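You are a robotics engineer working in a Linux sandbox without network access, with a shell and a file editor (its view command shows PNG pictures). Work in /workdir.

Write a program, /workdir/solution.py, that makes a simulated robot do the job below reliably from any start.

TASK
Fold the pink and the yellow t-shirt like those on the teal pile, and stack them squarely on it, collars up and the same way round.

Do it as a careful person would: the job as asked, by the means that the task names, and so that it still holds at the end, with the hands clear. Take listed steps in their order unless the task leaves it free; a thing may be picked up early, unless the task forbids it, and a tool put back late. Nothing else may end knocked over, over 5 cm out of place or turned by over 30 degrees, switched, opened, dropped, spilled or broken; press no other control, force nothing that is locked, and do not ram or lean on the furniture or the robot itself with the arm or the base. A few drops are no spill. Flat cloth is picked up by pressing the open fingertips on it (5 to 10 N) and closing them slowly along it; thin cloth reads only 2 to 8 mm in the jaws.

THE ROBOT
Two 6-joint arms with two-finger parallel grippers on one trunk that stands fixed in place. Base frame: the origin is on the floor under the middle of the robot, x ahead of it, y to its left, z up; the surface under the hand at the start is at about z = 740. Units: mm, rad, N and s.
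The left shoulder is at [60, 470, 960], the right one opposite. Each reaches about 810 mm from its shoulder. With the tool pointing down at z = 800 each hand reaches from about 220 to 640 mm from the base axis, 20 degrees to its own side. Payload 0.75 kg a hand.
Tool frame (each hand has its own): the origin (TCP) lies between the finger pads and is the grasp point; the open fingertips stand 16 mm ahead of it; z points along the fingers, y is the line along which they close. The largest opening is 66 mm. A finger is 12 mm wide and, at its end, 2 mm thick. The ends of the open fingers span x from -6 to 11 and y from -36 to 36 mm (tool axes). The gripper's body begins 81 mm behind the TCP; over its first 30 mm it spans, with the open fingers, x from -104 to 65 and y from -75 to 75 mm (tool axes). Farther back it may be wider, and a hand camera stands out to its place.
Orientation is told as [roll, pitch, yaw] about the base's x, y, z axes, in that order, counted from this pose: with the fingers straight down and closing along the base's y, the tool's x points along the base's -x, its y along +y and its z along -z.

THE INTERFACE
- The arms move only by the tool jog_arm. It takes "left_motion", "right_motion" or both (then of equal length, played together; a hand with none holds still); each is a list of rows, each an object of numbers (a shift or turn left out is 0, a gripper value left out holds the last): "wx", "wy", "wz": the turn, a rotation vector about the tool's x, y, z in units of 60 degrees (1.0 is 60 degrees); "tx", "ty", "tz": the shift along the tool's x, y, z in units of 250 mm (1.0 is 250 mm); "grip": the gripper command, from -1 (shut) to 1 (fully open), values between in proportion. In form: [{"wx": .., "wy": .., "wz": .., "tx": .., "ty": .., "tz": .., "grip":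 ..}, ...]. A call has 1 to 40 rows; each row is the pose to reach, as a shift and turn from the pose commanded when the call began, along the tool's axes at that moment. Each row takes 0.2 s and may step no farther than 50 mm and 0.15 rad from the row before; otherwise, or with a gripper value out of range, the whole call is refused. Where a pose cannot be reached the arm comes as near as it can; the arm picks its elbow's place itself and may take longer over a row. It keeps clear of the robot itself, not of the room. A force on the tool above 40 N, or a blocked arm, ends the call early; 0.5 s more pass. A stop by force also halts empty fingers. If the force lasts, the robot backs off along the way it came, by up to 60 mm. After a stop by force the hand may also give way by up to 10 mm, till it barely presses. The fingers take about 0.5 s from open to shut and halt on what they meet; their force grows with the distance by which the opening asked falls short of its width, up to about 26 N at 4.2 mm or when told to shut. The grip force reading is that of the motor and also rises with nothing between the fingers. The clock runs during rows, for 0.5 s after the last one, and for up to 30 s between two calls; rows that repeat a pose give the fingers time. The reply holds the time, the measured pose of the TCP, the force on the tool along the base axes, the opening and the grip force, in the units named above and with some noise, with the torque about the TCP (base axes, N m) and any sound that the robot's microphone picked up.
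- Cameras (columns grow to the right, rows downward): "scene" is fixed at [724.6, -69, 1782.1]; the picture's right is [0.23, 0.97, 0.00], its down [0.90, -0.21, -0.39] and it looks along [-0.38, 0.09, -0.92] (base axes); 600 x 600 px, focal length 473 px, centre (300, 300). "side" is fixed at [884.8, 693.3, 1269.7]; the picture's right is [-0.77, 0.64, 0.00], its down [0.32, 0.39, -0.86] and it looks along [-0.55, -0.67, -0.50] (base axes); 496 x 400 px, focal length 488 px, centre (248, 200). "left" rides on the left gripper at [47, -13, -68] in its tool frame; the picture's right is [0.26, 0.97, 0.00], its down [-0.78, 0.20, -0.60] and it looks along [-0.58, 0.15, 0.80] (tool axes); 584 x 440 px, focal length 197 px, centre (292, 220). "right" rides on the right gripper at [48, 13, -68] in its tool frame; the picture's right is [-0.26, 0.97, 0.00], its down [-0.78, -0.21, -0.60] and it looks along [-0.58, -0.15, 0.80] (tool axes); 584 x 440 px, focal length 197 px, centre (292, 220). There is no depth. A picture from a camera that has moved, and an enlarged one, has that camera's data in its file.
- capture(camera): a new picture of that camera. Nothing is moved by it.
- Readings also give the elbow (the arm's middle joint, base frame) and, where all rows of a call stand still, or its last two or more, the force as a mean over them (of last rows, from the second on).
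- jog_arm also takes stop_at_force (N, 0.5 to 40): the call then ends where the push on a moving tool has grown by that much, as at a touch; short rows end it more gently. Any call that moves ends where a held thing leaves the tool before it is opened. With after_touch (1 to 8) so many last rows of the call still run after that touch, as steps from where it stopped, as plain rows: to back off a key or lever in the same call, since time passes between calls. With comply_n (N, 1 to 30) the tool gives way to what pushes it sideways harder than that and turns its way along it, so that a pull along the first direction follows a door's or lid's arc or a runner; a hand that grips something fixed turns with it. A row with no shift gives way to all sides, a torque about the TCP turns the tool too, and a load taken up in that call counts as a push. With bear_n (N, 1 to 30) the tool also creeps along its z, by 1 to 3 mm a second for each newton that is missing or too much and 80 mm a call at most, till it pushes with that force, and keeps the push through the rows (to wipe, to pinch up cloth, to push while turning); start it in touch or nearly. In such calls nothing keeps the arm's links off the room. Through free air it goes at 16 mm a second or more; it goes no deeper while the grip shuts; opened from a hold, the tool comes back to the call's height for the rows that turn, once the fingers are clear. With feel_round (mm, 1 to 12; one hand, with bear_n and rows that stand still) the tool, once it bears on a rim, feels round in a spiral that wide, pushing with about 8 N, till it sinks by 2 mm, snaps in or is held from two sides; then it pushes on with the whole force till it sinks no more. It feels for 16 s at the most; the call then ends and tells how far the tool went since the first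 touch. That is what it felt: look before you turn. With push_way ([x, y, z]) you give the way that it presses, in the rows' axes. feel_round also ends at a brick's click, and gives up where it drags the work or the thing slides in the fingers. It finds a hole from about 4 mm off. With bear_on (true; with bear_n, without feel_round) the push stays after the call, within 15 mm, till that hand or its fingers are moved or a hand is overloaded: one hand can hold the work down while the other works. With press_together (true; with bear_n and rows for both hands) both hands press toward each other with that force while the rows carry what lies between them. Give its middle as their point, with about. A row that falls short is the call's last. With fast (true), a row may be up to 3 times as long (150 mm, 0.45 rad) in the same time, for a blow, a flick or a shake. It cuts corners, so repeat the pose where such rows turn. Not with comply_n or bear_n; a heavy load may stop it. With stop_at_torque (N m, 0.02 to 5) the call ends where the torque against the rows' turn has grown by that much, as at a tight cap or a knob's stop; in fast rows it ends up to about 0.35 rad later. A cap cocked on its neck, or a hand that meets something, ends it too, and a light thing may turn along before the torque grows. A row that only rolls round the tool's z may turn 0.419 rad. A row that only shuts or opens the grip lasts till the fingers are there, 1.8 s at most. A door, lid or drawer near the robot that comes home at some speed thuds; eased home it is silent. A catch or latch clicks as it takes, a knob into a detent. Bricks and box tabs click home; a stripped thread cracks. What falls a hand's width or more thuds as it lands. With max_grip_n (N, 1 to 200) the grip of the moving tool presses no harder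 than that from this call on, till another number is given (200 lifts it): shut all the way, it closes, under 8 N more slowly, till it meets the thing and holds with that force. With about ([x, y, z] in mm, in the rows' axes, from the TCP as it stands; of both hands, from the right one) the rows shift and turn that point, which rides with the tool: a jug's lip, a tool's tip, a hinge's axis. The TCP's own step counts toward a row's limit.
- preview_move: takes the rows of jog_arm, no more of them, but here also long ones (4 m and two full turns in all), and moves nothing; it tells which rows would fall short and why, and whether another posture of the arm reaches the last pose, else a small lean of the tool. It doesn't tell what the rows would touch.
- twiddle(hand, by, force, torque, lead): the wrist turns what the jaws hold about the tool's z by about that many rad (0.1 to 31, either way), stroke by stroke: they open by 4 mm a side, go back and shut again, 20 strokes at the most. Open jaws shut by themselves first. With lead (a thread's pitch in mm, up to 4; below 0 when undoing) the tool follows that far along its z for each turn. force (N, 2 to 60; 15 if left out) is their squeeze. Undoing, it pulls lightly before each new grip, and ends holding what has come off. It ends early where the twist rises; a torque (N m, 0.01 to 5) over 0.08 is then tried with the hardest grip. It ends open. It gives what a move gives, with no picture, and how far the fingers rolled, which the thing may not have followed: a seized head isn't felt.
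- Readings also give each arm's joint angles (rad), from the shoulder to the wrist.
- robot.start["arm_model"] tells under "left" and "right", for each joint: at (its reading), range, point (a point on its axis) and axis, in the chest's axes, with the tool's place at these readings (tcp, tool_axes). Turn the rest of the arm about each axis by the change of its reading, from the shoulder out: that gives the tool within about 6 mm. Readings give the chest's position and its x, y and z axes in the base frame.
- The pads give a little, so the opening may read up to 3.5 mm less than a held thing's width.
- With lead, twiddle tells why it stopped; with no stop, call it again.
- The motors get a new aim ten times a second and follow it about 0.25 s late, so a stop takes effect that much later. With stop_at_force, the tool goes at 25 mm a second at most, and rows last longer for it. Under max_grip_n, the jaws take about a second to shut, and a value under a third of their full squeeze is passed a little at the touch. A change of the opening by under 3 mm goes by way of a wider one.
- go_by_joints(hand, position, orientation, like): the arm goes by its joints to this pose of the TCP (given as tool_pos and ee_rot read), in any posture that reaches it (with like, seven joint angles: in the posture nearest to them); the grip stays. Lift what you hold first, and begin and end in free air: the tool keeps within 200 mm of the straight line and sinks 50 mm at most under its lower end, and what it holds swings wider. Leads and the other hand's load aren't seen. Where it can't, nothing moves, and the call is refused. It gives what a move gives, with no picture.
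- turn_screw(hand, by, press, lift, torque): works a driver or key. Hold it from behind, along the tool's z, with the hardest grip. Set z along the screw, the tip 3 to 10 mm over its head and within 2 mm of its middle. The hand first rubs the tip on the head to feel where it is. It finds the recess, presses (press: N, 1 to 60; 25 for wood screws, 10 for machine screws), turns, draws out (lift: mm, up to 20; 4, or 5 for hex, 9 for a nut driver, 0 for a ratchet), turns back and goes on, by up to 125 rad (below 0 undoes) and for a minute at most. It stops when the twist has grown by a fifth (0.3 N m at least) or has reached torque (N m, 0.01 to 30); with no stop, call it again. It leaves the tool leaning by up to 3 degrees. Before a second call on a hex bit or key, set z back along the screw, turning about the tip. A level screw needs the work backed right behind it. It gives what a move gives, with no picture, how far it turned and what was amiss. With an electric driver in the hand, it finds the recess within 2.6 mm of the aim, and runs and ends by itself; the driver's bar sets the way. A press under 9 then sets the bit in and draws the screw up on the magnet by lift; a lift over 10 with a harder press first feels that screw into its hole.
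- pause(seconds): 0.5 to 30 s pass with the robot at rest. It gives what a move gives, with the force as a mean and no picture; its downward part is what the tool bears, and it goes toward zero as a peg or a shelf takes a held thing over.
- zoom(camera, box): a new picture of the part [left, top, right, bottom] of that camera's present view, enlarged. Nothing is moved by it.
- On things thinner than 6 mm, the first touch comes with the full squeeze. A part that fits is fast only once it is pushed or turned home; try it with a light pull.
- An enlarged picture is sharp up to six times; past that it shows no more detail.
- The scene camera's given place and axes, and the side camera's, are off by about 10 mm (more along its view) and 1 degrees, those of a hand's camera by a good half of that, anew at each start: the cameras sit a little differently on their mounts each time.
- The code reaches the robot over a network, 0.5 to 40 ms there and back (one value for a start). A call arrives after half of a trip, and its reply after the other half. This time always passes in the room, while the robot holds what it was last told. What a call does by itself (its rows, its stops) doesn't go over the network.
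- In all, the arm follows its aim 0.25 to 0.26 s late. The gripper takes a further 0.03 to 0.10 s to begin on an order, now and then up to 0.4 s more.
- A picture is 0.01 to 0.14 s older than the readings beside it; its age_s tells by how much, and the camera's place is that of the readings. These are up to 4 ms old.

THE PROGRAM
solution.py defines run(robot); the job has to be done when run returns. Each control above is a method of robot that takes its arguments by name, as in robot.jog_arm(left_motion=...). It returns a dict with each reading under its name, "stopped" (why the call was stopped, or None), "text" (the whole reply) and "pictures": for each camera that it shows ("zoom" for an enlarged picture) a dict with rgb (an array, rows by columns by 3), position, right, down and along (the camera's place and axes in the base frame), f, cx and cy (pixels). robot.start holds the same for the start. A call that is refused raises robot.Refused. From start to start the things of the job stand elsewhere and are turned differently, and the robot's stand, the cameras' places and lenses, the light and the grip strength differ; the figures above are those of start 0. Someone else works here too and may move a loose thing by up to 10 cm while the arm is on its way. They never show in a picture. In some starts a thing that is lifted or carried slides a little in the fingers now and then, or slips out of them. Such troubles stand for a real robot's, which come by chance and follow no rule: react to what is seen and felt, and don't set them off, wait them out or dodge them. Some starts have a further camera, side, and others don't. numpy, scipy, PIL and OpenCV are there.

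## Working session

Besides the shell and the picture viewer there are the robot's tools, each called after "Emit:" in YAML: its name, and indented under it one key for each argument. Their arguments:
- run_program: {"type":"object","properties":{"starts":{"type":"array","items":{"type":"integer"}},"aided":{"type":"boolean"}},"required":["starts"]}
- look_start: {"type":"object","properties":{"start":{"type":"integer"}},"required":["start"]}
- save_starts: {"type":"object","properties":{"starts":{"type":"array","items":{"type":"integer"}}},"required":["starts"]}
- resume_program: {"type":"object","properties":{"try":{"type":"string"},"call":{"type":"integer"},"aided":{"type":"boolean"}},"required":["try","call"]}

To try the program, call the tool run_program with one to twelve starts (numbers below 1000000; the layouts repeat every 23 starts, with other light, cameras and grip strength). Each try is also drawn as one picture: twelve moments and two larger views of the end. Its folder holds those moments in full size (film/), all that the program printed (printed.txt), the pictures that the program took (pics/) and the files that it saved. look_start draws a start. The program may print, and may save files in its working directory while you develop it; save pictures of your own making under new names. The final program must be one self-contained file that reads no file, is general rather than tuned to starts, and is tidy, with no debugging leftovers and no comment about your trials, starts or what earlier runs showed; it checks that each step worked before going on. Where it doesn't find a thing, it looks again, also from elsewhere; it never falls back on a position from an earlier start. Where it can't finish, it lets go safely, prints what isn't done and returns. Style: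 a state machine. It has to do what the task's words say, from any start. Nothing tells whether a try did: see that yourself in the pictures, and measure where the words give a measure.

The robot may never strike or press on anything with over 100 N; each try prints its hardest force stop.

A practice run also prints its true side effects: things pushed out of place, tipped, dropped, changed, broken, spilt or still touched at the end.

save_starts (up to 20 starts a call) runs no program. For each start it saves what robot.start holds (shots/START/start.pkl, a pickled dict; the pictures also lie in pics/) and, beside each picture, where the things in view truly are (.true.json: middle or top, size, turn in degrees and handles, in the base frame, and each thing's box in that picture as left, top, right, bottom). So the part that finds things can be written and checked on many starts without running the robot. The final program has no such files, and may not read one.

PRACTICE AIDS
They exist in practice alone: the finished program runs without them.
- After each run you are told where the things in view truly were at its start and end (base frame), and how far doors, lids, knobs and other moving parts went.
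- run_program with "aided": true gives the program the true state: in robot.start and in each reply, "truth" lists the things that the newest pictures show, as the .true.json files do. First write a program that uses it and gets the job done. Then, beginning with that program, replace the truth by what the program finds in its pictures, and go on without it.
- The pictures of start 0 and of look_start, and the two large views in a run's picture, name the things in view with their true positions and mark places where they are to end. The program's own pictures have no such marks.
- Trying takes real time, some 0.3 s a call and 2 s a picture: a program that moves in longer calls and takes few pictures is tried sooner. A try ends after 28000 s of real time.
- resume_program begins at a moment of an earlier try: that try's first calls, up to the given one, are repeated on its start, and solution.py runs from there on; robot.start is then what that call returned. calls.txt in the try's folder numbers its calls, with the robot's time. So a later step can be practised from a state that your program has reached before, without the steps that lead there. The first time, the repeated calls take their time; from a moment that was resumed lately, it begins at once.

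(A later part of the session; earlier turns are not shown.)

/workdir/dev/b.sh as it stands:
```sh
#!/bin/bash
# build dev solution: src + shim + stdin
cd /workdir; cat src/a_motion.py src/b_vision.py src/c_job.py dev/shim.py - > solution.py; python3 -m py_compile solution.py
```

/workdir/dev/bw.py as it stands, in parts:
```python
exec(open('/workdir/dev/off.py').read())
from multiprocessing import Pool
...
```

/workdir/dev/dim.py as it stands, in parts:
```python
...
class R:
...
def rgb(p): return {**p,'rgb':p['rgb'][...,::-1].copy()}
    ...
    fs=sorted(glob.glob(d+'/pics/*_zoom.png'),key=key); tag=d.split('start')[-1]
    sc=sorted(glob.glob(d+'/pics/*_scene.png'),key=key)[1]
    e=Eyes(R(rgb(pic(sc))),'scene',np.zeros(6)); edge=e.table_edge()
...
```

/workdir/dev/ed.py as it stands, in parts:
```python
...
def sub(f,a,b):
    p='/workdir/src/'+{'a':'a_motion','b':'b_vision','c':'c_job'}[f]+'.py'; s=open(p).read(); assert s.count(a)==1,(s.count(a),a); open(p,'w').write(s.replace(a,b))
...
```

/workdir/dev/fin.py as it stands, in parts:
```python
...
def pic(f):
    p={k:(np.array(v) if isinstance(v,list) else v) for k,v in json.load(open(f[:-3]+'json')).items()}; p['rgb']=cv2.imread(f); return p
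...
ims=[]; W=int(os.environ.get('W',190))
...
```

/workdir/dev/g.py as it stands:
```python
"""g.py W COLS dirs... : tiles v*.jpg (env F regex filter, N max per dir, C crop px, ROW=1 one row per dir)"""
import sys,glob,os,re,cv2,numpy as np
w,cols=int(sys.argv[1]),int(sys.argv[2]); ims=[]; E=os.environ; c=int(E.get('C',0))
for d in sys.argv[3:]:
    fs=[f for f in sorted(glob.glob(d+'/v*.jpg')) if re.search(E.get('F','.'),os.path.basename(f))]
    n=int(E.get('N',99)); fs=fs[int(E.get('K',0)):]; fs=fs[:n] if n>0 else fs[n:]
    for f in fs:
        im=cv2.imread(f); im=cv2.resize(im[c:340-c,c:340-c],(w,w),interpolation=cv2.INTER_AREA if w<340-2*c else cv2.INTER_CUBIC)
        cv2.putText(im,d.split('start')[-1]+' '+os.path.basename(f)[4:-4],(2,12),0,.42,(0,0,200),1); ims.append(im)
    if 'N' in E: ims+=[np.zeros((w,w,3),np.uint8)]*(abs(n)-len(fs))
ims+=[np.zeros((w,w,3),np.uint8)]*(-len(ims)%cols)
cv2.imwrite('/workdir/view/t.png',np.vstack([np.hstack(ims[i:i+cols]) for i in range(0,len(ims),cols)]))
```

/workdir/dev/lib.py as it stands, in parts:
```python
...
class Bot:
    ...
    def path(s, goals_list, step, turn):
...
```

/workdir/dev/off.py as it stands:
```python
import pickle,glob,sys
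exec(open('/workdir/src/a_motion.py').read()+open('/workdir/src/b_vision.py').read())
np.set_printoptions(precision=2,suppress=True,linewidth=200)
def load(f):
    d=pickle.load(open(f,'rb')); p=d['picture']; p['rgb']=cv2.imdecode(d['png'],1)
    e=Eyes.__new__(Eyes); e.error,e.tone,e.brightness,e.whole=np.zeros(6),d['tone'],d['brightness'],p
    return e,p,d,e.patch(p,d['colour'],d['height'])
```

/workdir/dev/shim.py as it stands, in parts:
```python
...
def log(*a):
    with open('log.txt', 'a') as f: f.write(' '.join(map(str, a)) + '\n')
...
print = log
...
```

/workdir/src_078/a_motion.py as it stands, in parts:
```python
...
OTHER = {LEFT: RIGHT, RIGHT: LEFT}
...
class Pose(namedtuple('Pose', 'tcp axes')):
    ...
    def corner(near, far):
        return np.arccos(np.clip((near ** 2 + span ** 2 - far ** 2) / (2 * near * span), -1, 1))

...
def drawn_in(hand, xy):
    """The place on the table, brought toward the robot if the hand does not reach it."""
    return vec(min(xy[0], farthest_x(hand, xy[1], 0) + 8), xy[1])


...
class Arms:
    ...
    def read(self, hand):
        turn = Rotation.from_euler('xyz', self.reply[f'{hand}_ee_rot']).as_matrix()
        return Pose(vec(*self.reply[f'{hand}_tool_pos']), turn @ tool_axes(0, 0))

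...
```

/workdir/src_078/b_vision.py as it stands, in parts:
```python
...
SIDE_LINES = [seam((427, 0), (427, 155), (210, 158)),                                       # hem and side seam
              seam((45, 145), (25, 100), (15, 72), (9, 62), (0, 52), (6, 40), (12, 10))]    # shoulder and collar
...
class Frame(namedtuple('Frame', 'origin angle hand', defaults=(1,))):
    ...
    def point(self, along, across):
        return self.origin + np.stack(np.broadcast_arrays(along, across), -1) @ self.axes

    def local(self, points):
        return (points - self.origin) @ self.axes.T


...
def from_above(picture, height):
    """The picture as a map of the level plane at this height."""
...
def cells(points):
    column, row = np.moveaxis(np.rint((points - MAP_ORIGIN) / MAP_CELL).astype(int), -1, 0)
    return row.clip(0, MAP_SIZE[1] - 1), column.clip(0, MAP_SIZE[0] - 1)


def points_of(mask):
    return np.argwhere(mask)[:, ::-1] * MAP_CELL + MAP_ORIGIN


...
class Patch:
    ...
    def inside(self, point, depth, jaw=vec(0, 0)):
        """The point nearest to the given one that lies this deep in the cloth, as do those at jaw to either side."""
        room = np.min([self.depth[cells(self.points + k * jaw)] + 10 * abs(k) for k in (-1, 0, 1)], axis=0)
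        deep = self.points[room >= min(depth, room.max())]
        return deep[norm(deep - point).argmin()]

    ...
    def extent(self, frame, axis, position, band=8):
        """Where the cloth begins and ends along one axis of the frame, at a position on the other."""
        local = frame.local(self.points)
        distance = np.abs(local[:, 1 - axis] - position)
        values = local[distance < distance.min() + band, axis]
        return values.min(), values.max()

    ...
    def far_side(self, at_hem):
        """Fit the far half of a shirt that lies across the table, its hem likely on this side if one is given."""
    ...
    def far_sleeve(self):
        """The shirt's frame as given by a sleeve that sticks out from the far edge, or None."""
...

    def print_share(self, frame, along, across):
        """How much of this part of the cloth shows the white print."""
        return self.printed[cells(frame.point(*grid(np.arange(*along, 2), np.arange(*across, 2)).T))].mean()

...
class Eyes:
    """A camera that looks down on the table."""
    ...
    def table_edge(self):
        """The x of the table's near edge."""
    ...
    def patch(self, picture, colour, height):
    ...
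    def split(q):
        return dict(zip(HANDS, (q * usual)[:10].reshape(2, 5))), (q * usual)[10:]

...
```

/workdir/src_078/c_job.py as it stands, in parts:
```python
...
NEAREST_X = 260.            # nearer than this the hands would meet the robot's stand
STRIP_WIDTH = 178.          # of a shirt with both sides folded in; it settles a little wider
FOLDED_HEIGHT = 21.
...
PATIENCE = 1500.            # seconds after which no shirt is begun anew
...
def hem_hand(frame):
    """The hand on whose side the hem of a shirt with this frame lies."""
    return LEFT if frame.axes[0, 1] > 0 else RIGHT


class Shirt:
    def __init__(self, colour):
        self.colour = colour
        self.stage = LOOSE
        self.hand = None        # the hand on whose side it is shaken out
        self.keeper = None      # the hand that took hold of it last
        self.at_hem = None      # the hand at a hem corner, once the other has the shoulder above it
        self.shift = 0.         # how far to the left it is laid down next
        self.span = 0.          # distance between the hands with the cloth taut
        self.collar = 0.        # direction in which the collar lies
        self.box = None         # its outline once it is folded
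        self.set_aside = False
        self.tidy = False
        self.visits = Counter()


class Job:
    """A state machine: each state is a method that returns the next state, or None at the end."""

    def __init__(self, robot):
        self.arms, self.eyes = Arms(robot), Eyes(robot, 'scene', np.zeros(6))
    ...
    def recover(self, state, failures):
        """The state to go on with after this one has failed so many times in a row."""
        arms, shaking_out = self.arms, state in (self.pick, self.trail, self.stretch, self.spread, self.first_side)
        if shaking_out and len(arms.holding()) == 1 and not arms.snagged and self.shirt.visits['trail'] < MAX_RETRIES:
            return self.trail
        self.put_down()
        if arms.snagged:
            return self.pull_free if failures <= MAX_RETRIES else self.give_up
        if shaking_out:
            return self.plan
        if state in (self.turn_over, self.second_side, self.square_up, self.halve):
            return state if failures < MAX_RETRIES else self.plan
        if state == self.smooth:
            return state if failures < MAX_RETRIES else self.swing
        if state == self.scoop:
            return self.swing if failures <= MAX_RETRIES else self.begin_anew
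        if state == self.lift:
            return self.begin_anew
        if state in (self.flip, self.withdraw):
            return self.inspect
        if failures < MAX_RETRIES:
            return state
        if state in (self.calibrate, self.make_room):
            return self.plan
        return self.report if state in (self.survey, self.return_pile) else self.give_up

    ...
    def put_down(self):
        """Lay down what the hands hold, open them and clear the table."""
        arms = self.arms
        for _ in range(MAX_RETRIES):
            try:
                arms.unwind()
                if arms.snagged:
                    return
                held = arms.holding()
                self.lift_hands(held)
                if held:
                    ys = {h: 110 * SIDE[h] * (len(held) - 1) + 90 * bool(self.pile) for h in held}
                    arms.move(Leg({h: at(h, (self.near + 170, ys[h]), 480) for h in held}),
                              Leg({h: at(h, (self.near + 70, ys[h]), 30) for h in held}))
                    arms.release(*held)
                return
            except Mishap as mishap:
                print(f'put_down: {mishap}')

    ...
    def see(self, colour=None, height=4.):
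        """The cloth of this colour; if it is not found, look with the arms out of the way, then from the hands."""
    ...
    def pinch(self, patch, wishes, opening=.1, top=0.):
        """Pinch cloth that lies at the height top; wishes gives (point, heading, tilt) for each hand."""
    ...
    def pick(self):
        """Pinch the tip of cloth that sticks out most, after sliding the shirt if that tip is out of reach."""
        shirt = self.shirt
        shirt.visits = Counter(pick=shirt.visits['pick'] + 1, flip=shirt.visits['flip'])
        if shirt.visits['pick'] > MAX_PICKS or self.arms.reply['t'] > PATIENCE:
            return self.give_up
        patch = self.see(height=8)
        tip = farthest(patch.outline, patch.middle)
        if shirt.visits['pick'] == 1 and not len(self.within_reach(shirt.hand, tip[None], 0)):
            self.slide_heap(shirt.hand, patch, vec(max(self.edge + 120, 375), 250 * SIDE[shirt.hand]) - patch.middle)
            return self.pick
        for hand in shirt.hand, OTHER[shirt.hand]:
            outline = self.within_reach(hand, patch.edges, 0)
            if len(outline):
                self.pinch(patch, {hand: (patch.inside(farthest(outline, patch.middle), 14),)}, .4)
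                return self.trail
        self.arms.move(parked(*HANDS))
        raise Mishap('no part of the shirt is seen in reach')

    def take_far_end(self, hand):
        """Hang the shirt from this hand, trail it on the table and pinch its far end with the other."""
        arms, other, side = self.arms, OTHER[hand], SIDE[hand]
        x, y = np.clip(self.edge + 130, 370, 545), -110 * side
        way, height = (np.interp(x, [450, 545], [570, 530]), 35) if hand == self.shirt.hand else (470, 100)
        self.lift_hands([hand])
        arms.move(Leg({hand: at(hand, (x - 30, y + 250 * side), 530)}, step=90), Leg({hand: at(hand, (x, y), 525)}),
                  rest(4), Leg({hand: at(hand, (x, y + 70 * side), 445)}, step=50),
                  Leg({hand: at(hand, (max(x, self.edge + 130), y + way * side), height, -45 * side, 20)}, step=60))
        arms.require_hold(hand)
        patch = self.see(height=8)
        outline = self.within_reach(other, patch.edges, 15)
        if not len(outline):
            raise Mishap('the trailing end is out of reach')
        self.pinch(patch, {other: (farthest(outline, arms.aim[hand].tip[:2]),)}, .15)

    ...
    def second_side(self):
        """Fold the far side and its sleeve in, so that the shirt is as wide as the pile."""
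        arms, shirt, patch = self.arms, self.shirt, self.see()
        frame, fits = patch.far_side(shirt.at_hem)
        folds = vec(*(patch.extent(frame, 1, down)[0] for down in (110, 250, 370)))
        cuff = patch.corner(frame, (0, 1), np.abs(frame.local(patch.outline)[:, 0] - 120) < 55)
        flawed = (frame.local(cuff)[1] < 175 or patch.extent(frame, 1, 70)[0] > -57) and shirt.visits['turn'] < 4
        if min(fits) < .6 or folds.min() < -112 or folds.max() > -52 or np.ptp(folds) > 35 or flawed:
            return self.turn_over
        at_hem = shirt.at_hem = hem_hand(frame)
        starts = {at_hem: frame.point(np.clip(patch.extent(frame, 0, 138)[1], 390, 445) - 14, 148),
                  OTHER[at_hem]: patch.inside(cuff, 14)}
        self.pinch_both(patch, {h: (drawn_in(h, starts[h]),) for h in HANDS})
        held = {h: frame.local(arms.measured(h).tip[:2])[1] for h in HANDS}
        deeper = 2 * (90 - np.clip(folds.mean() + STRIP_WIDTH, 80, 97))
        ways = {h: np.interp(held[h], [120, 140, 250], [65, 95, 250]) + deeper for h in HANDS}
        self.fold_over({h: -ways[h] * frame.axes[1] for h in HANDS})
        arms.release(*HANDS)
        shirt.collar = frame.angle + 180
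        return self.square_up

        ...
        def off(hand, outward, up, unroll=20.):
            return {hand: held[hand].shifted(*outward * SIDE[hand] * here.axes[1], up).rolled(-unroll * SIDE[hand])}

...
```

```bash
cd /workdir; rm -f view/t.png; N=5 C=40 F='second|square_up|smooth|swing' python3 dev/g.py 300 5 runs/080*; grep -E 'box|fit' runs/080*/log.txt; cp view/t.png view/u.png; ALL=5:26 W=200 COLS=7 python3 dev/fin.py runs/078_start222
```

```text
  fit [421.   6.] -88 100/100 A105 p0.00 -75 -90 -89
  box [412. -14.] 92 397x166 ext [413. 176.] c27
  box [412. -15.] 272 397x166 ext [413. 175.] c27
  box [408.  42.] 92 197x175 ext [212. 185.] c37
  box [405.  50.] 95 206x175 ext [218. 187.] c6
```

View /workdir/view/u.png

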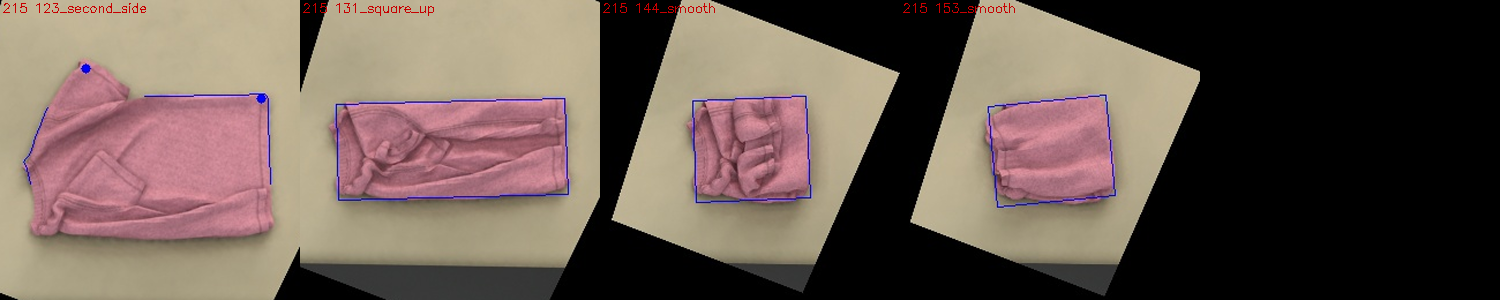

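View /workdir/view/t.png

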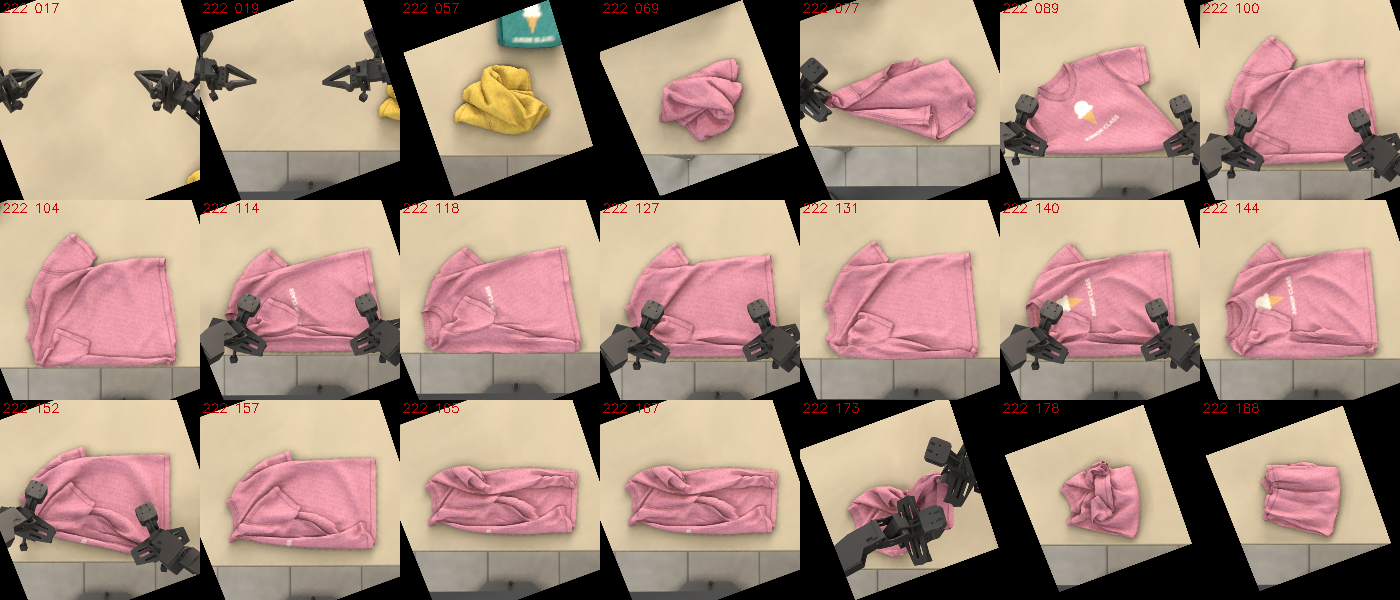

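```bash
cd /workdir; cat > dev/tw.py <<'E'
exec(open('/workdir/dev/off.py').read())
import re,os
for d in sys.argv[1:]:
    fs=sorted(glob.glob(d+'/v*.pkl'),key=lambda f:int(os.path.basename(f).split('_')[1])); out=''
    for i,f in enumerate(fs):
        if 'turn_over' in f or 'second_side' in f:
            e,p,dd,P=load(f); F,fits=P.far_side(None)
            cuff=F.local(P.corner(F,(0,1),np.abs(F.local(P.outline)[:,0]-120)<55))[1]
            if 'second' in f:
                out+=f' S[{cuff:.0f} '+','.join('%.0f'%P.extent(F,1,k)[0] for k in (70,110,250,370))+']'+('!' if 'square' not in fs[min(i+1,len(fs)-1)] else ' ||'); continue
            m=F.local(points_of(P.printed)); m=m[(m[:,0]>60)&(m[:,0]<260)]
            pe=f'p{np.percentile(m[:,1],98):.0f}' if len(m)>40 else 'b'
            out+=f' {pe}/{cuff:.0f}/{100*fits[1]:.0f}'
    print(d.split('/')[-1].replace('start',''),out)
E
python3 dev/tw.py runs/071* runs/074*
```

```text
071_190  b/254/99 p51/234/96 S[229 -89,-91,-94,-86] || b/202/12 p114/318/84 b/228/72 b/151/0 b/138/0
071_191  b/221/0 b/232/100 p68/239/100 S[227 -82,-87,-100,-97] || p68/261/100 S[235 -62,-71,-93,-93] ||
071_194  b/258/83 p98/225/97 S[239 -64,-72,-95,-97] || p82/289/72 b/290/95 p55/238/100 S[232 -88,-90,-93,-93] ||
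071_196  b/255/87 p48/242/100 S[235 -79,-85,-101,-99] || b/229/0 b/258/0 b/245/100 p56/240/95 S[233 -61,-70,-97,-100]! S[233 -61,-70,-97,-100] ||
071_200  p-91/243/100 p68/239/100 S[230 -82,-87,-102,-96] ||
071_202  b/283/19 p52/241/100 S[230 -86,-90,-99,-96] || p61/247/94 S[229 -91,-93,-102,-89] ||
071_203  b/244/93 p50/239/100 S[237 -77,-85,-99,-99] || p64/256/100 S[235 -74,-78,-103,-99] ||
071_204  b/243/61 p55/241/100 S[237 -78,-84,-96,-96] || p64/243/88 S[234 -95,-96,-107,-96] ||
071_205  b/206/53 p88/243/90 S[209 -53,-67,-90,-96] || p61/252/100 S[237 -73,-83,-96,-85] ||
071_207  b/249/100 p64/237/98 S[230 -80,-86,-98,-99] || p48/242/100 S[241 -89,-89,-97,-89] ||
071_210  b/246/87 p59/245/83 b/230/98 p56/228/99 S[235 -87,-93,-100,-101] || p67/252/99 S[230 -95,-95,-109,-92] ||
071_211  b/243/99 p69/233/100 S[230 -79,-84,-102,-99] || p64/246/95 S[234 -80,-88,-104,-99] ||
074_213  b/253/100 p62/234/99 S[233 -83,-91,-102,-97] || p63/265/100 S[238 -81,-86,-96,-89] ||
074_215  b/247/98 p73/233/100 S[227 -74,-80,-91,-91] || p57/249/97 S[236 -94,-95,-105,-95] ||
074_217  b/255/100 p64/237/100 S[230 -83,-88,-96,-94] || p61/249/100 S[240 -79,-83,-91,-82] ||
074_218  b/246/99 p54/230/99 S[232 -79,-84,-97,-96] || b/143/21 p58/249/98 S[232 -85,-92,-99,-91] ||
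074_220  b/252/98 p56/229/100 S[232 -76,-79,-86,-86] || p59/244/70 b/235/98 p66/234/99 S[240 -76,-82,-90,-95] ||
074_223  b/239/100 p56/243/100 S[226 -81,-84,-89,-88] || p73/225/17 b/233/100 p65/237/100 S[230 -78,-84,-94,-89] ||
074_225  p76/242/94 S[236 -63,-70,-77,-82] || p62/247/98 S[237 -62,-61,-96,-97]! b/237/99 p58/238/100 S[233 -73,-77,-84,-91] ||
074_227  b/234/57 p56/230/90 S[232 -69,-76,-95,-100] ||
074_228  b/250/98 p69/232/100 S[223 -79,-87,-97,-95] || b/245/84 p47/238/98 S[244 -78,-82,-89,-91] ||
074_229  b/265/51 p48/225/94 S[228 -110,-103,-96,-89] || b/158/0 p68/131/0 b/227/0 p-13/243/75 b/245/100 p53/245/93 p51/254/100 S[255 -70,-77,-94,-92] ||
074_233  b/249/100 p61/227/100 S[229 -81,-88,-103,-96] || p63/242/72 b/238/94 p54/235/94 S[235 -85,-89,-97,-101] ||
074_234  b/247/100 p62/228/95 S[232 -75,-84,-94,-91] || p62/250/100 S[234 -80,-87,-98,-99] ||
```

```bash
cd /workdir; cat > dev/tw2.py <<'E'
src=open('/workdir/dev/dim.py').read(); exec(src[:src.index('for d in sys')])
d=sys.argv[1]; key=lambda f:int(f.split('/')[-1].split('_')[0])
e=Eyes(R(rgb(pic(sorted(glob.glob(d+'/pics/*_scene.png'),key=key)[1]))),'scene',np.zeros(6)); e.table_edge(); ims=[]
for n in sys.argv[3:]:
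    p=rgb(pic(f'{d}/pics/{n}_zoom.png')); P=e.patch(p,sys.argv[2],4); F,fits=P.far_side(None); S=P.far_sleeve()
    cuff=F.local(P.corner(F,(0,1),np.abs(F.local(P.outline)[:,0]-120)<55))[1]
    m=F.local(points_of(P.printed)); m=m[(m[:,0]>60)&(m[:,0]<260)]
    print(n,'A%.0f'%(P.area/1000),np.round(fits,2),'cuff %.0f'%cuff,'sleeve',S is not None,'print',np.percentile(m[:,1],98).round() if len(m)>40 else None,[round(P.extent(F,1,k)[0]) for k in (70,110,250,370)])
    im=from_above(p,4)[...,::-1].copy(); px=lambda q:tuple(int(v) for v in cells(q)[::-1])
    for l in SIDE_LINES: cv2.polylines(im,[np.array([px(q) for q in F.point(*l.T)])],False,(255,0,0),1)
    cv2.circle(im,px(F.point(50,132)),3,(255,0,0),-1)
    if S: cv2.circle(im,px(S.point(50,132)),3,(0,200,0),-1)
    r,c=cells(P.middle); im=np.pad(im,((140,140),(140,140),(0,0)))[r:r+280,c:c+280].transpose(1,0,2)[::-1,::-1]; ims.append(cv2.resize(im,(360,360),interpolation=cv2.INTER_CUBIC))
cv2.imwrite('view/t.png',np.hstack(ims))
E
python3 dev/tw2.py runs/078_start222 pink 104 118 131 144 157
```

```text
104 A123 [0.98 0.76] cuff 254 sleeve False print None [-98, -105, -134, -148]
118 A111 [1.   0.98] cuff 211 sleeve False print 89.0 [-72, -82, -113, -136]
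131 A116 [1.   0.96] cuff 218 sleeve False print None [-100, -109, -127, -140]
144 A116 [1.   0.89] cuff 213 sleeve False print 102.0 [-100, -108, -129, -141]
157 A95 [1.   0.76] cuff 183 sleeve False print None [-58, -68, -89, -97]
```

View /workdir/view/t.png

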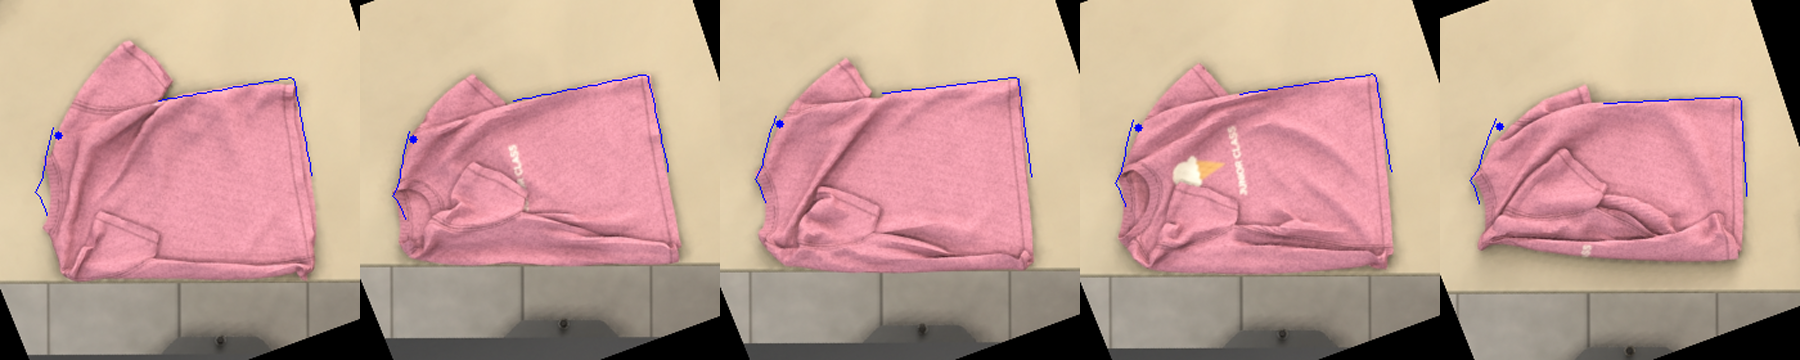

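```bash
cd /workdir; cat runs/078_start219/printed.txt | cut -c1-200; grep -n -i -E 'stop|force' runs/078_start219/calls.txt | cut -c1-220 | head -20; tail -75 runs/078_start219/calls.txt | cut -c1-110 | head -10; ls runs/078_start219/pics | grep zoom | tail -8; ALL=-8:99 W=220 COLS=8 python3 dev/fin.py runs/078_start219
```

```text
scoop: the fingers did not get under the shirt
return_pile: a move ended early: stopped in row 2 (right hand): the force on the tool passed its limit at 40 N (the readings are from after the stop); the commanded pose is now the measured one
367 443.0 s jog_arm
368 444.2 s jog_arm
369 445.3 s jog_arm
370 446.6 s jog_arm
371 447.8 s jog_arm
372 451.8 s jog_arm
373 454.4 s jog_arm
374 458.9 s jog_arm
375 463.9 s jog_arm
376 467.9 s jog_arm
437_zoom.json
437_zoom.png
440_zoom.json
440_zoom.png
460_zoom.json
460_zoom.png
464_zoom.json
464_zoom.png
```

View /workdir/view/t.png

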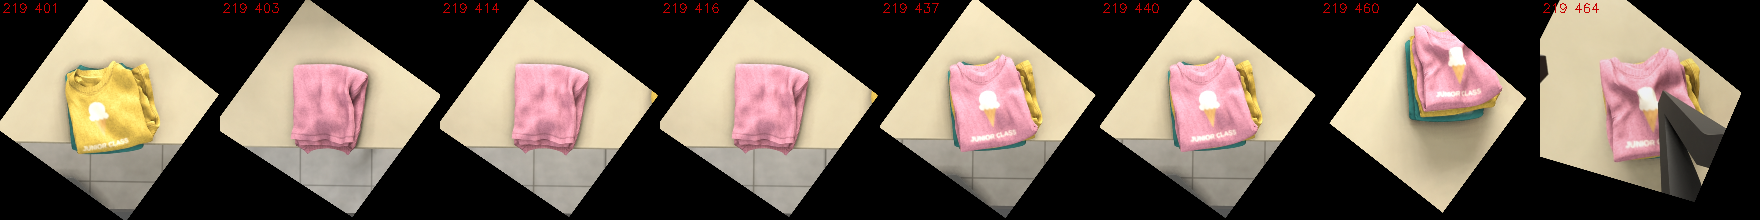

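```bash
cd /workdir; cat > dev/sw.py <<'E'
import sys,re
rows=[]
for d in sys.argv[1:]:
    L=open(d+'/log.txt').read(); edge=re.search(r'edge (\d+)',L)[1]
    B=re.split(r'(?=STATE )',L); fin=[re.search(r'box.*? (\d+x\d+)',b)[1] for b in B if b.startswith('STATE inspect')][::-1]; k=0
    for i,b in enumerate(B):
        if b.startswith('STATE second_side') and B[i+1].startswith('STATE square_up'):
            f=re.search(r'fit \[ *(\d+)\..*?\] (-?\d+) .* p\S+ (.*)',b); w=re.search(r'x(\d+) ext',B[i+1])[1]
            sw=next((re.search(r'x(\d+) ext \[\d+\. (\d+)',c).groups() for c in B[i:] if c.startswith('STATE swing')),'-')
            rows.append((int(f[1]),d[-3:],'py'[min(k,1)],'hemR' if int(f[2])<0 else 'hemL',f[3],'strip',w,'pack',*sw,'final',fin[k] if len(fin)==2 and k<2 else '-')); k+=1
for r in sorted(rows): print(*r)
E
python3 dev/sw.py runs/074*
```

```text
403 220 p hemR -76 -86 -85 strip 167 pack 169 178 final 187x172
407 217 y hemL -79 -91 -82 strip 177 pack 190 196 final 201x197
408 218 p hemR -79 -95 -96 strip 180 pack 196 201 final 202x203
409 229 y hemL -70 -91 -93 strip 180 pack 196 202 final 201x208
413 218 y hemR -85 -99 -91 strip 168 pack 174 183 final 184x164
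414 223 y hemR -78 -92 -89 strip 173 pack 177 185 final 194x197
415 223 p hemR -81 -87 -88 strip 177 pack 186 196 final 201x201
416 220 y hemL -76 -91 -95 strip 174 pack 198 205 final 203x218
420 217 p hemR -83 -97 -93 strip 169 pack 175 186 final 196x176
421 213 y hemL -81 -93 -89 strip 174 pack 184 188 final 201x184
421 215 p hemR -74 -90 -89 strip 178 pack 192 203 final 194x203
421 215 y hemL -94 -104 -92 strip 185 pack 195 201 final 192x215
422 213 p hemR -83 -102 -97 strip 182 pack 185 197 final 211x187
447 229 p hemR -110 -97 -86 strip 183 pack 195 205 final 194x202
482 228 y hemL -78 -88 -91 strip 172 pack 182 198 final 197x213
483 228 p hemR -79 -97 -93 strip 173 pack 174 186 final 200x188
514 225 y hemL -73 -82 -91 strip 162 pack 166 171 final 202x173
518 225 p hemR -63 -73 -82 strip 157 pack 171 180 final 194x182
551 227 p hemR -69 -93 -99 strip 172 pack 281 320 final -
559 234 p hemR -75 -93 -92 strip 157 pack 178 187 final 185x190
561 234 y hemL -80 -95 -99 strip 164 pack 174 178 final 191x172
564 233 p hemR -81 -102 -96 strip 163 pack 168 176 final 189x166
565 233 y hemL -85 -97 -101 strip 162 pack 170 180 final 203x182
```

```bash
cd /workdir; cat dev/ed.py; cat dev/smoke.sh; python3 - <<'E'
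exec(open('dev/ed.py').read())
sub('c','''        cuff = patch.corner(frame, (0, 1), np.abs(frame.local(patch.outline)[:, 0] - 120) < 55)
        flawed = (frame.local(cuff)[1] < 175 or patch.extent(frame, 1, 70)[0] > -57) and shirt.visits['turn'] < 4
        if min(fits) < .6 or folds.min() < -112 or folds.max() > -52 or np.ptp(folds) > 35 or flawed:
            return self.turn_over
''','''        cuff = patch.far_cuff(frame)
        if (frame.local(cuff)[1] < 205 or patch.extent(frame, 1, 70)[0] > -57) and arms.reply['t'] < PATIENCE / 2:
            return self.turn_over if shirt.visits['turn'] < 3 else self.untwist
        if min(fits) < .6 or folds.min() < -112 or folds.max() > -52 or np.ptp(folds) > 35:
            return self.turn_over
''')
sub('c','''        deeper = 2 * (90 - np.clip(folds.mean() + STRIP_WIDTH, 80, 97))
''','''        trailing = np.interp(patch.middle[0], [510, 560], [22, 0])      # unless stretched, the arms end that short
        deeper = 2 * (90 - np.clip(folds.mean() + STRIP_WIDTH, 80, 97)) + trailing
''')
sub('c','''        self.visits = Counter()

''','''        self.visits = Counter()

    def count_pick(self):
        """Each time that the shirt is picked up anew, its steps are counted anew."""
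        self.visits = Counter(pick=self.visits['pick'] + 1, flip=self.visits['flip'])

''')
sub('c','''        shirt.visits = Counter(pick=shirt.visits['pick'] + 1, flip=shirt.visits['flip'])
''','''        shirt.count_pick()
''')
sub('c','''    def take_far_end(self, hand):''','''    def untwist(self):
        """Pick a laid-out shirt up by its far sleeve; hanging from that, front and back settle edge to edge."""
        shirt, patch = self.shirt, self.see()
        shirt.count_pick()
        frame, _ = patch.far_side(shirt.at_hem)
        hand = OTHER[hem_hand(frame)]
        self.pinch(patch, {hand: (drawn_in(hand, patch.inside(patch.far_cuff(frame), 14)),)})
        return self.trail

    def take_far_end(self, hand):''')
sub('c','''        arms, shaking_out = self.arms, state in (self.pick, self.trail, self.stretch, self.spread, self.first_side)
''','''        arms = self.arms
        shaking_out = state in (self.pick, self.untwist, self.trail, self.stretch, self.spread, self.first_side)
''')
sub('b','''    def print_share(self''','''    def far_cuff(self, frame):
        """The place where the far sleeve of a shirt with this frame sticks out most."""
        return self.corner(frame, (0, 1), np.abs(frame.local(self.outline)[:, 0] - 120) < 55)

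    def print_share(self''')
E
python3 - <<'E'
exec(open('/workdir/dev/off.py').read())
o=[]
for f in glob.glob('/workdir/runs/074*/v*second_side.pkl'):
    e,p,d,P=load(f); F,_=P.far_side(None); o.append((round(F.point(213,0)[0]),round(P.middle[0])))
print(sorted(o))
E
```

```text
import re
def sub(f,a,b):
    p='/workdir/src/'+{'a':'a_motion','b':'b_vision','c':'c_job'}[f]+'.py'; s=open(p).read(); assert s.count(a)==1,(s.count(a),a); open(p,'w').write(s.replace(a,b))
def fn(f,name,new):
    """replace a whole def (method or function)"""
    p='/workdir/src/'+{'a':'a_motion','b':'b_vision','c':'c_job'}[f]+'.py'; s=open(p).read()
    m=re.search(r'^( *)def '+name+r'\(.*\n(?:(?:\1 +.*)?\n)*',s,re.M); old=m[0].rstrip('\n')
    open(p,'w').write(s.replace(old,new.strip('\n'),1) if new else s.replace(old+'\n\n','',1))
#!/bin/bash
cd /workdir
for t in "fold 1" "smoke 1" "end 3" "end 1"; do set -- $t; dev/b.sh < dev/h_$1.py && python3 dev/fake.py $2; grep -A14 Traceback /tmp/fake/log.txt; echo "$t: $(grep -E '^STATE' /tmp/fake/log.txt | cut -d' ' -f2 | awk '!s[$0]++' | tr '\n' ' ')"; grep -E '^[a-z_]+: ' /tmp/fake/log.txt | cut -c1-90 | sort -u; done
[(403, 448), (407, 452), (408, 448), (409, 458), (413, 453), (414, 456), (415, 457), (416, 460), (420, 460), (421, 459), (421, 463), (421, 464), (422, 461), (447, 484), (482, 528), (483, 521), (507, 554), (514, 559), (518, 569), (551, 595), (559, 602), (561, 602), (564, 603), (565, 605)]
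```

```bash
cd /workdir; python3 - <<'E'
exec(open('dev/ed.py').read())
sub('c','''        trailing = np.interp(patch.middle[0], [510, 560], [22, 0])      # unless stretched, the arms end that short
        deeper = 2 * (90 - np.clip(folds.mean() + STRIP_WIDTH, 80, 97)) + trailing
''','''        overshoot = np.interp(patch.middle[0], [510, 560], [0, 22])     # of a fold made at arm's length
        deeper = 2 * (90 - np.clip(folds.mean() + STRIP_WIDTH, 69, 86)) - overshoot
''')
sub('c','STRIP_WIDTH = 178. ','STRIP_WIDTH = 167. ')
E
grep -n STRIP_WIDTH src/*.py; cat > dev/h_x.py <<'E'
SETUP=lambda job:'untwist'
def STOP(job,name): return name=='halve'
E
dev/b.sh < dev/h_x.py
```

```text
src/c_job.py:4:STRIP_WIDTH = 167.          # of a shirt with both sides folded in; it settles a little wider
src/c_job.py:641:        deeper = 2 * (90 - np.clip(folds.mean() + STRIP_WIDTH, 69, 86)) - overshoot
```

Emit:
resume_program:
  try: "074_start215"
  call: 117

```text
start 215: the program ran to its end; ended at 232 s after 68 calls; force stops 0; side effects: none; picture: runs/081_start215/film.png
truly, at the start (base frame, mm): pink t-shirt middle [318.0, 405.0, 766.0], its own corners (two of the hem, then the upper outer ends) [[334.0, 394.0, 741.0], [314.0, 458.0, 741.0], [301.0, 498.0, 745.0], [366.0, 318.0, 741.0]], the middle of its top edge [344.0, 517.0, 741.0], 24% lying open; yellow t-shirt middle [283.0, -391.0, 766.0], its own corners (two of the hem, then the upper outer ends) [[271.0, -377.0, 741.0], [271.0, -444.0, 741.0], [271.0, -486.0, 745.0], [264.0, -294.0, 741.0]], the middle of its top edge [224.0, -490.0, 741.0], 24% lying open
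truly, at the end (base frame, mm): pink t-shirt middle [401.0, 9.0, 749.0], its own corners (two of the hem, then the upper outer ends) [[429.0, -192.0, 763.0], [408.0, -194.0, 748.0], [434.0, 87.0, 752.0], [386.0, 122.0, 777.0]], the middle of its top edge [392.0, 194.0, 742.0], 45% lying open; yellow t-shirt middle [284.0, -439.0, 763.0], its own corners (two of the hem, then the upper outer ends) [[274.0, -421.0, 741.0], [268.0, -490.0, 741.0], [264.0, -532.0, 745.0], [275.0, -324.0, 741.0]], the middle of its top edge [219.0, -531.0, 742.0], 25% lying open; folded teal t-shirt middle [545.0, -395.0, 771.0], turned -89.0 degrees; folded teal t-shirt middle [555.0, -391.0, 750.0], turned -91.0 degrees; laundry basket middle [670.0, 550.0, 775.0], turned -85.0 degrees
```

```bash
cd /workdir; rm -f view/t.png; python3 dev/g.py 200 7 runs/081*; grep -vE '^  (mv|pinch)' runs/081*/log.txt | cut -c1-120
```

```text
STATE untwist call 121 t 0
  fit [421.   6.] -88 100/100 A105 p0.00 -75 -90 -89
STATE trail call 126 t 142.1
STATE stretch call 132 t 154.4
STATE spread call 137 t 161.2 span 500
  fit [396.  57.] -67 88/0 A89 p0.11 -50 -106 -166
STATE stretch call 143 t 172.2
STATE spread call 146 t 176.7 span 399
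  fit [412.  25.] -95 98/100 A99 p0.00 -130 -113 -92
STATE turn_over call 151 t 186.1
  fit [412.  26.] -96 100/100 A122 p0.00 -142 -125 -102
STATE stretch call 156 t 190.3
STATE spread call 159 t 194.6 span 393
  fit [422.  15.] -87 99/96 A102 p0.06 -123 -129 -134
STATE turn_over call 164 t 203.6
  fit [421.  17.] -87 99/95 A129 p0.25 -128 -138 -147
STATE first_side call 170 t 210.1
  fit [441.   8.] -92 90/84 A96 p0.00 -101 -119 -142
STATE second_side call 177 t 222.3
  fit [436.   3.] -90 100/94 A113 p0.00 -95 -104 -91
STATE square_up call 185 t 232.3
  box [416. -15.] 91 407x164 ext [432. 175.] c21
STATE halve call 187 t 232.3
END 232.3
```

View /workdir/view/t.png

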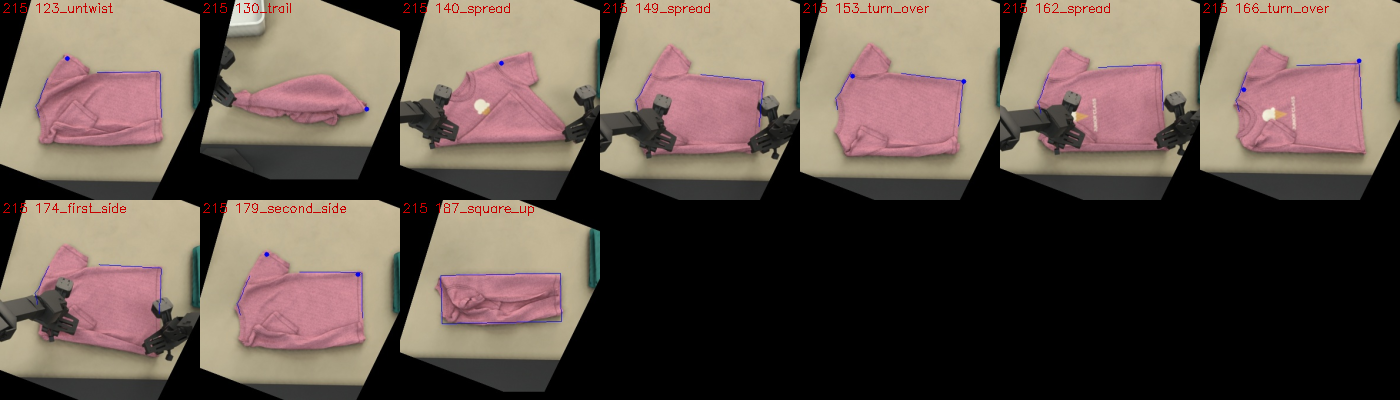

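```bash
cd /workdir; python3 - <<'E'
exec(open('dev/ed.py').read())
sub('c','STRIP_WIDTH, 69, 86)','STRIP_WIDTH, 72, 84)')
E
dev/smoke.sh 2>&1 | cut -c1-220; cat src/a_motion.py src/b_vision.py src/c_job.py > solution.py; python3 -m py_compile solution.py; cp solution.py plain_082.py; cp -r src src_082; awk 'length>120' solution.py
```

```text
fold 1: survey turn_over first_side second_side square_up halve smooth 
smoke 1: survey plan pick trail stretch spread turn_over 
spread: no side of the shirt was found
trail: the trailing end is out of reach
end 3: survey fetch_pile set_aside swing plan bring scoop lift flip withdraw inspect unstack begin_anew return_pile pick trail 
trail: the trailing end is out of reach
end 1: survey fetch_pile set_aside swing plan bring scoop lift flip withdraw inspect unstack begin_anew return_pile pick trail 
trail: the trailing end is out of reach
```

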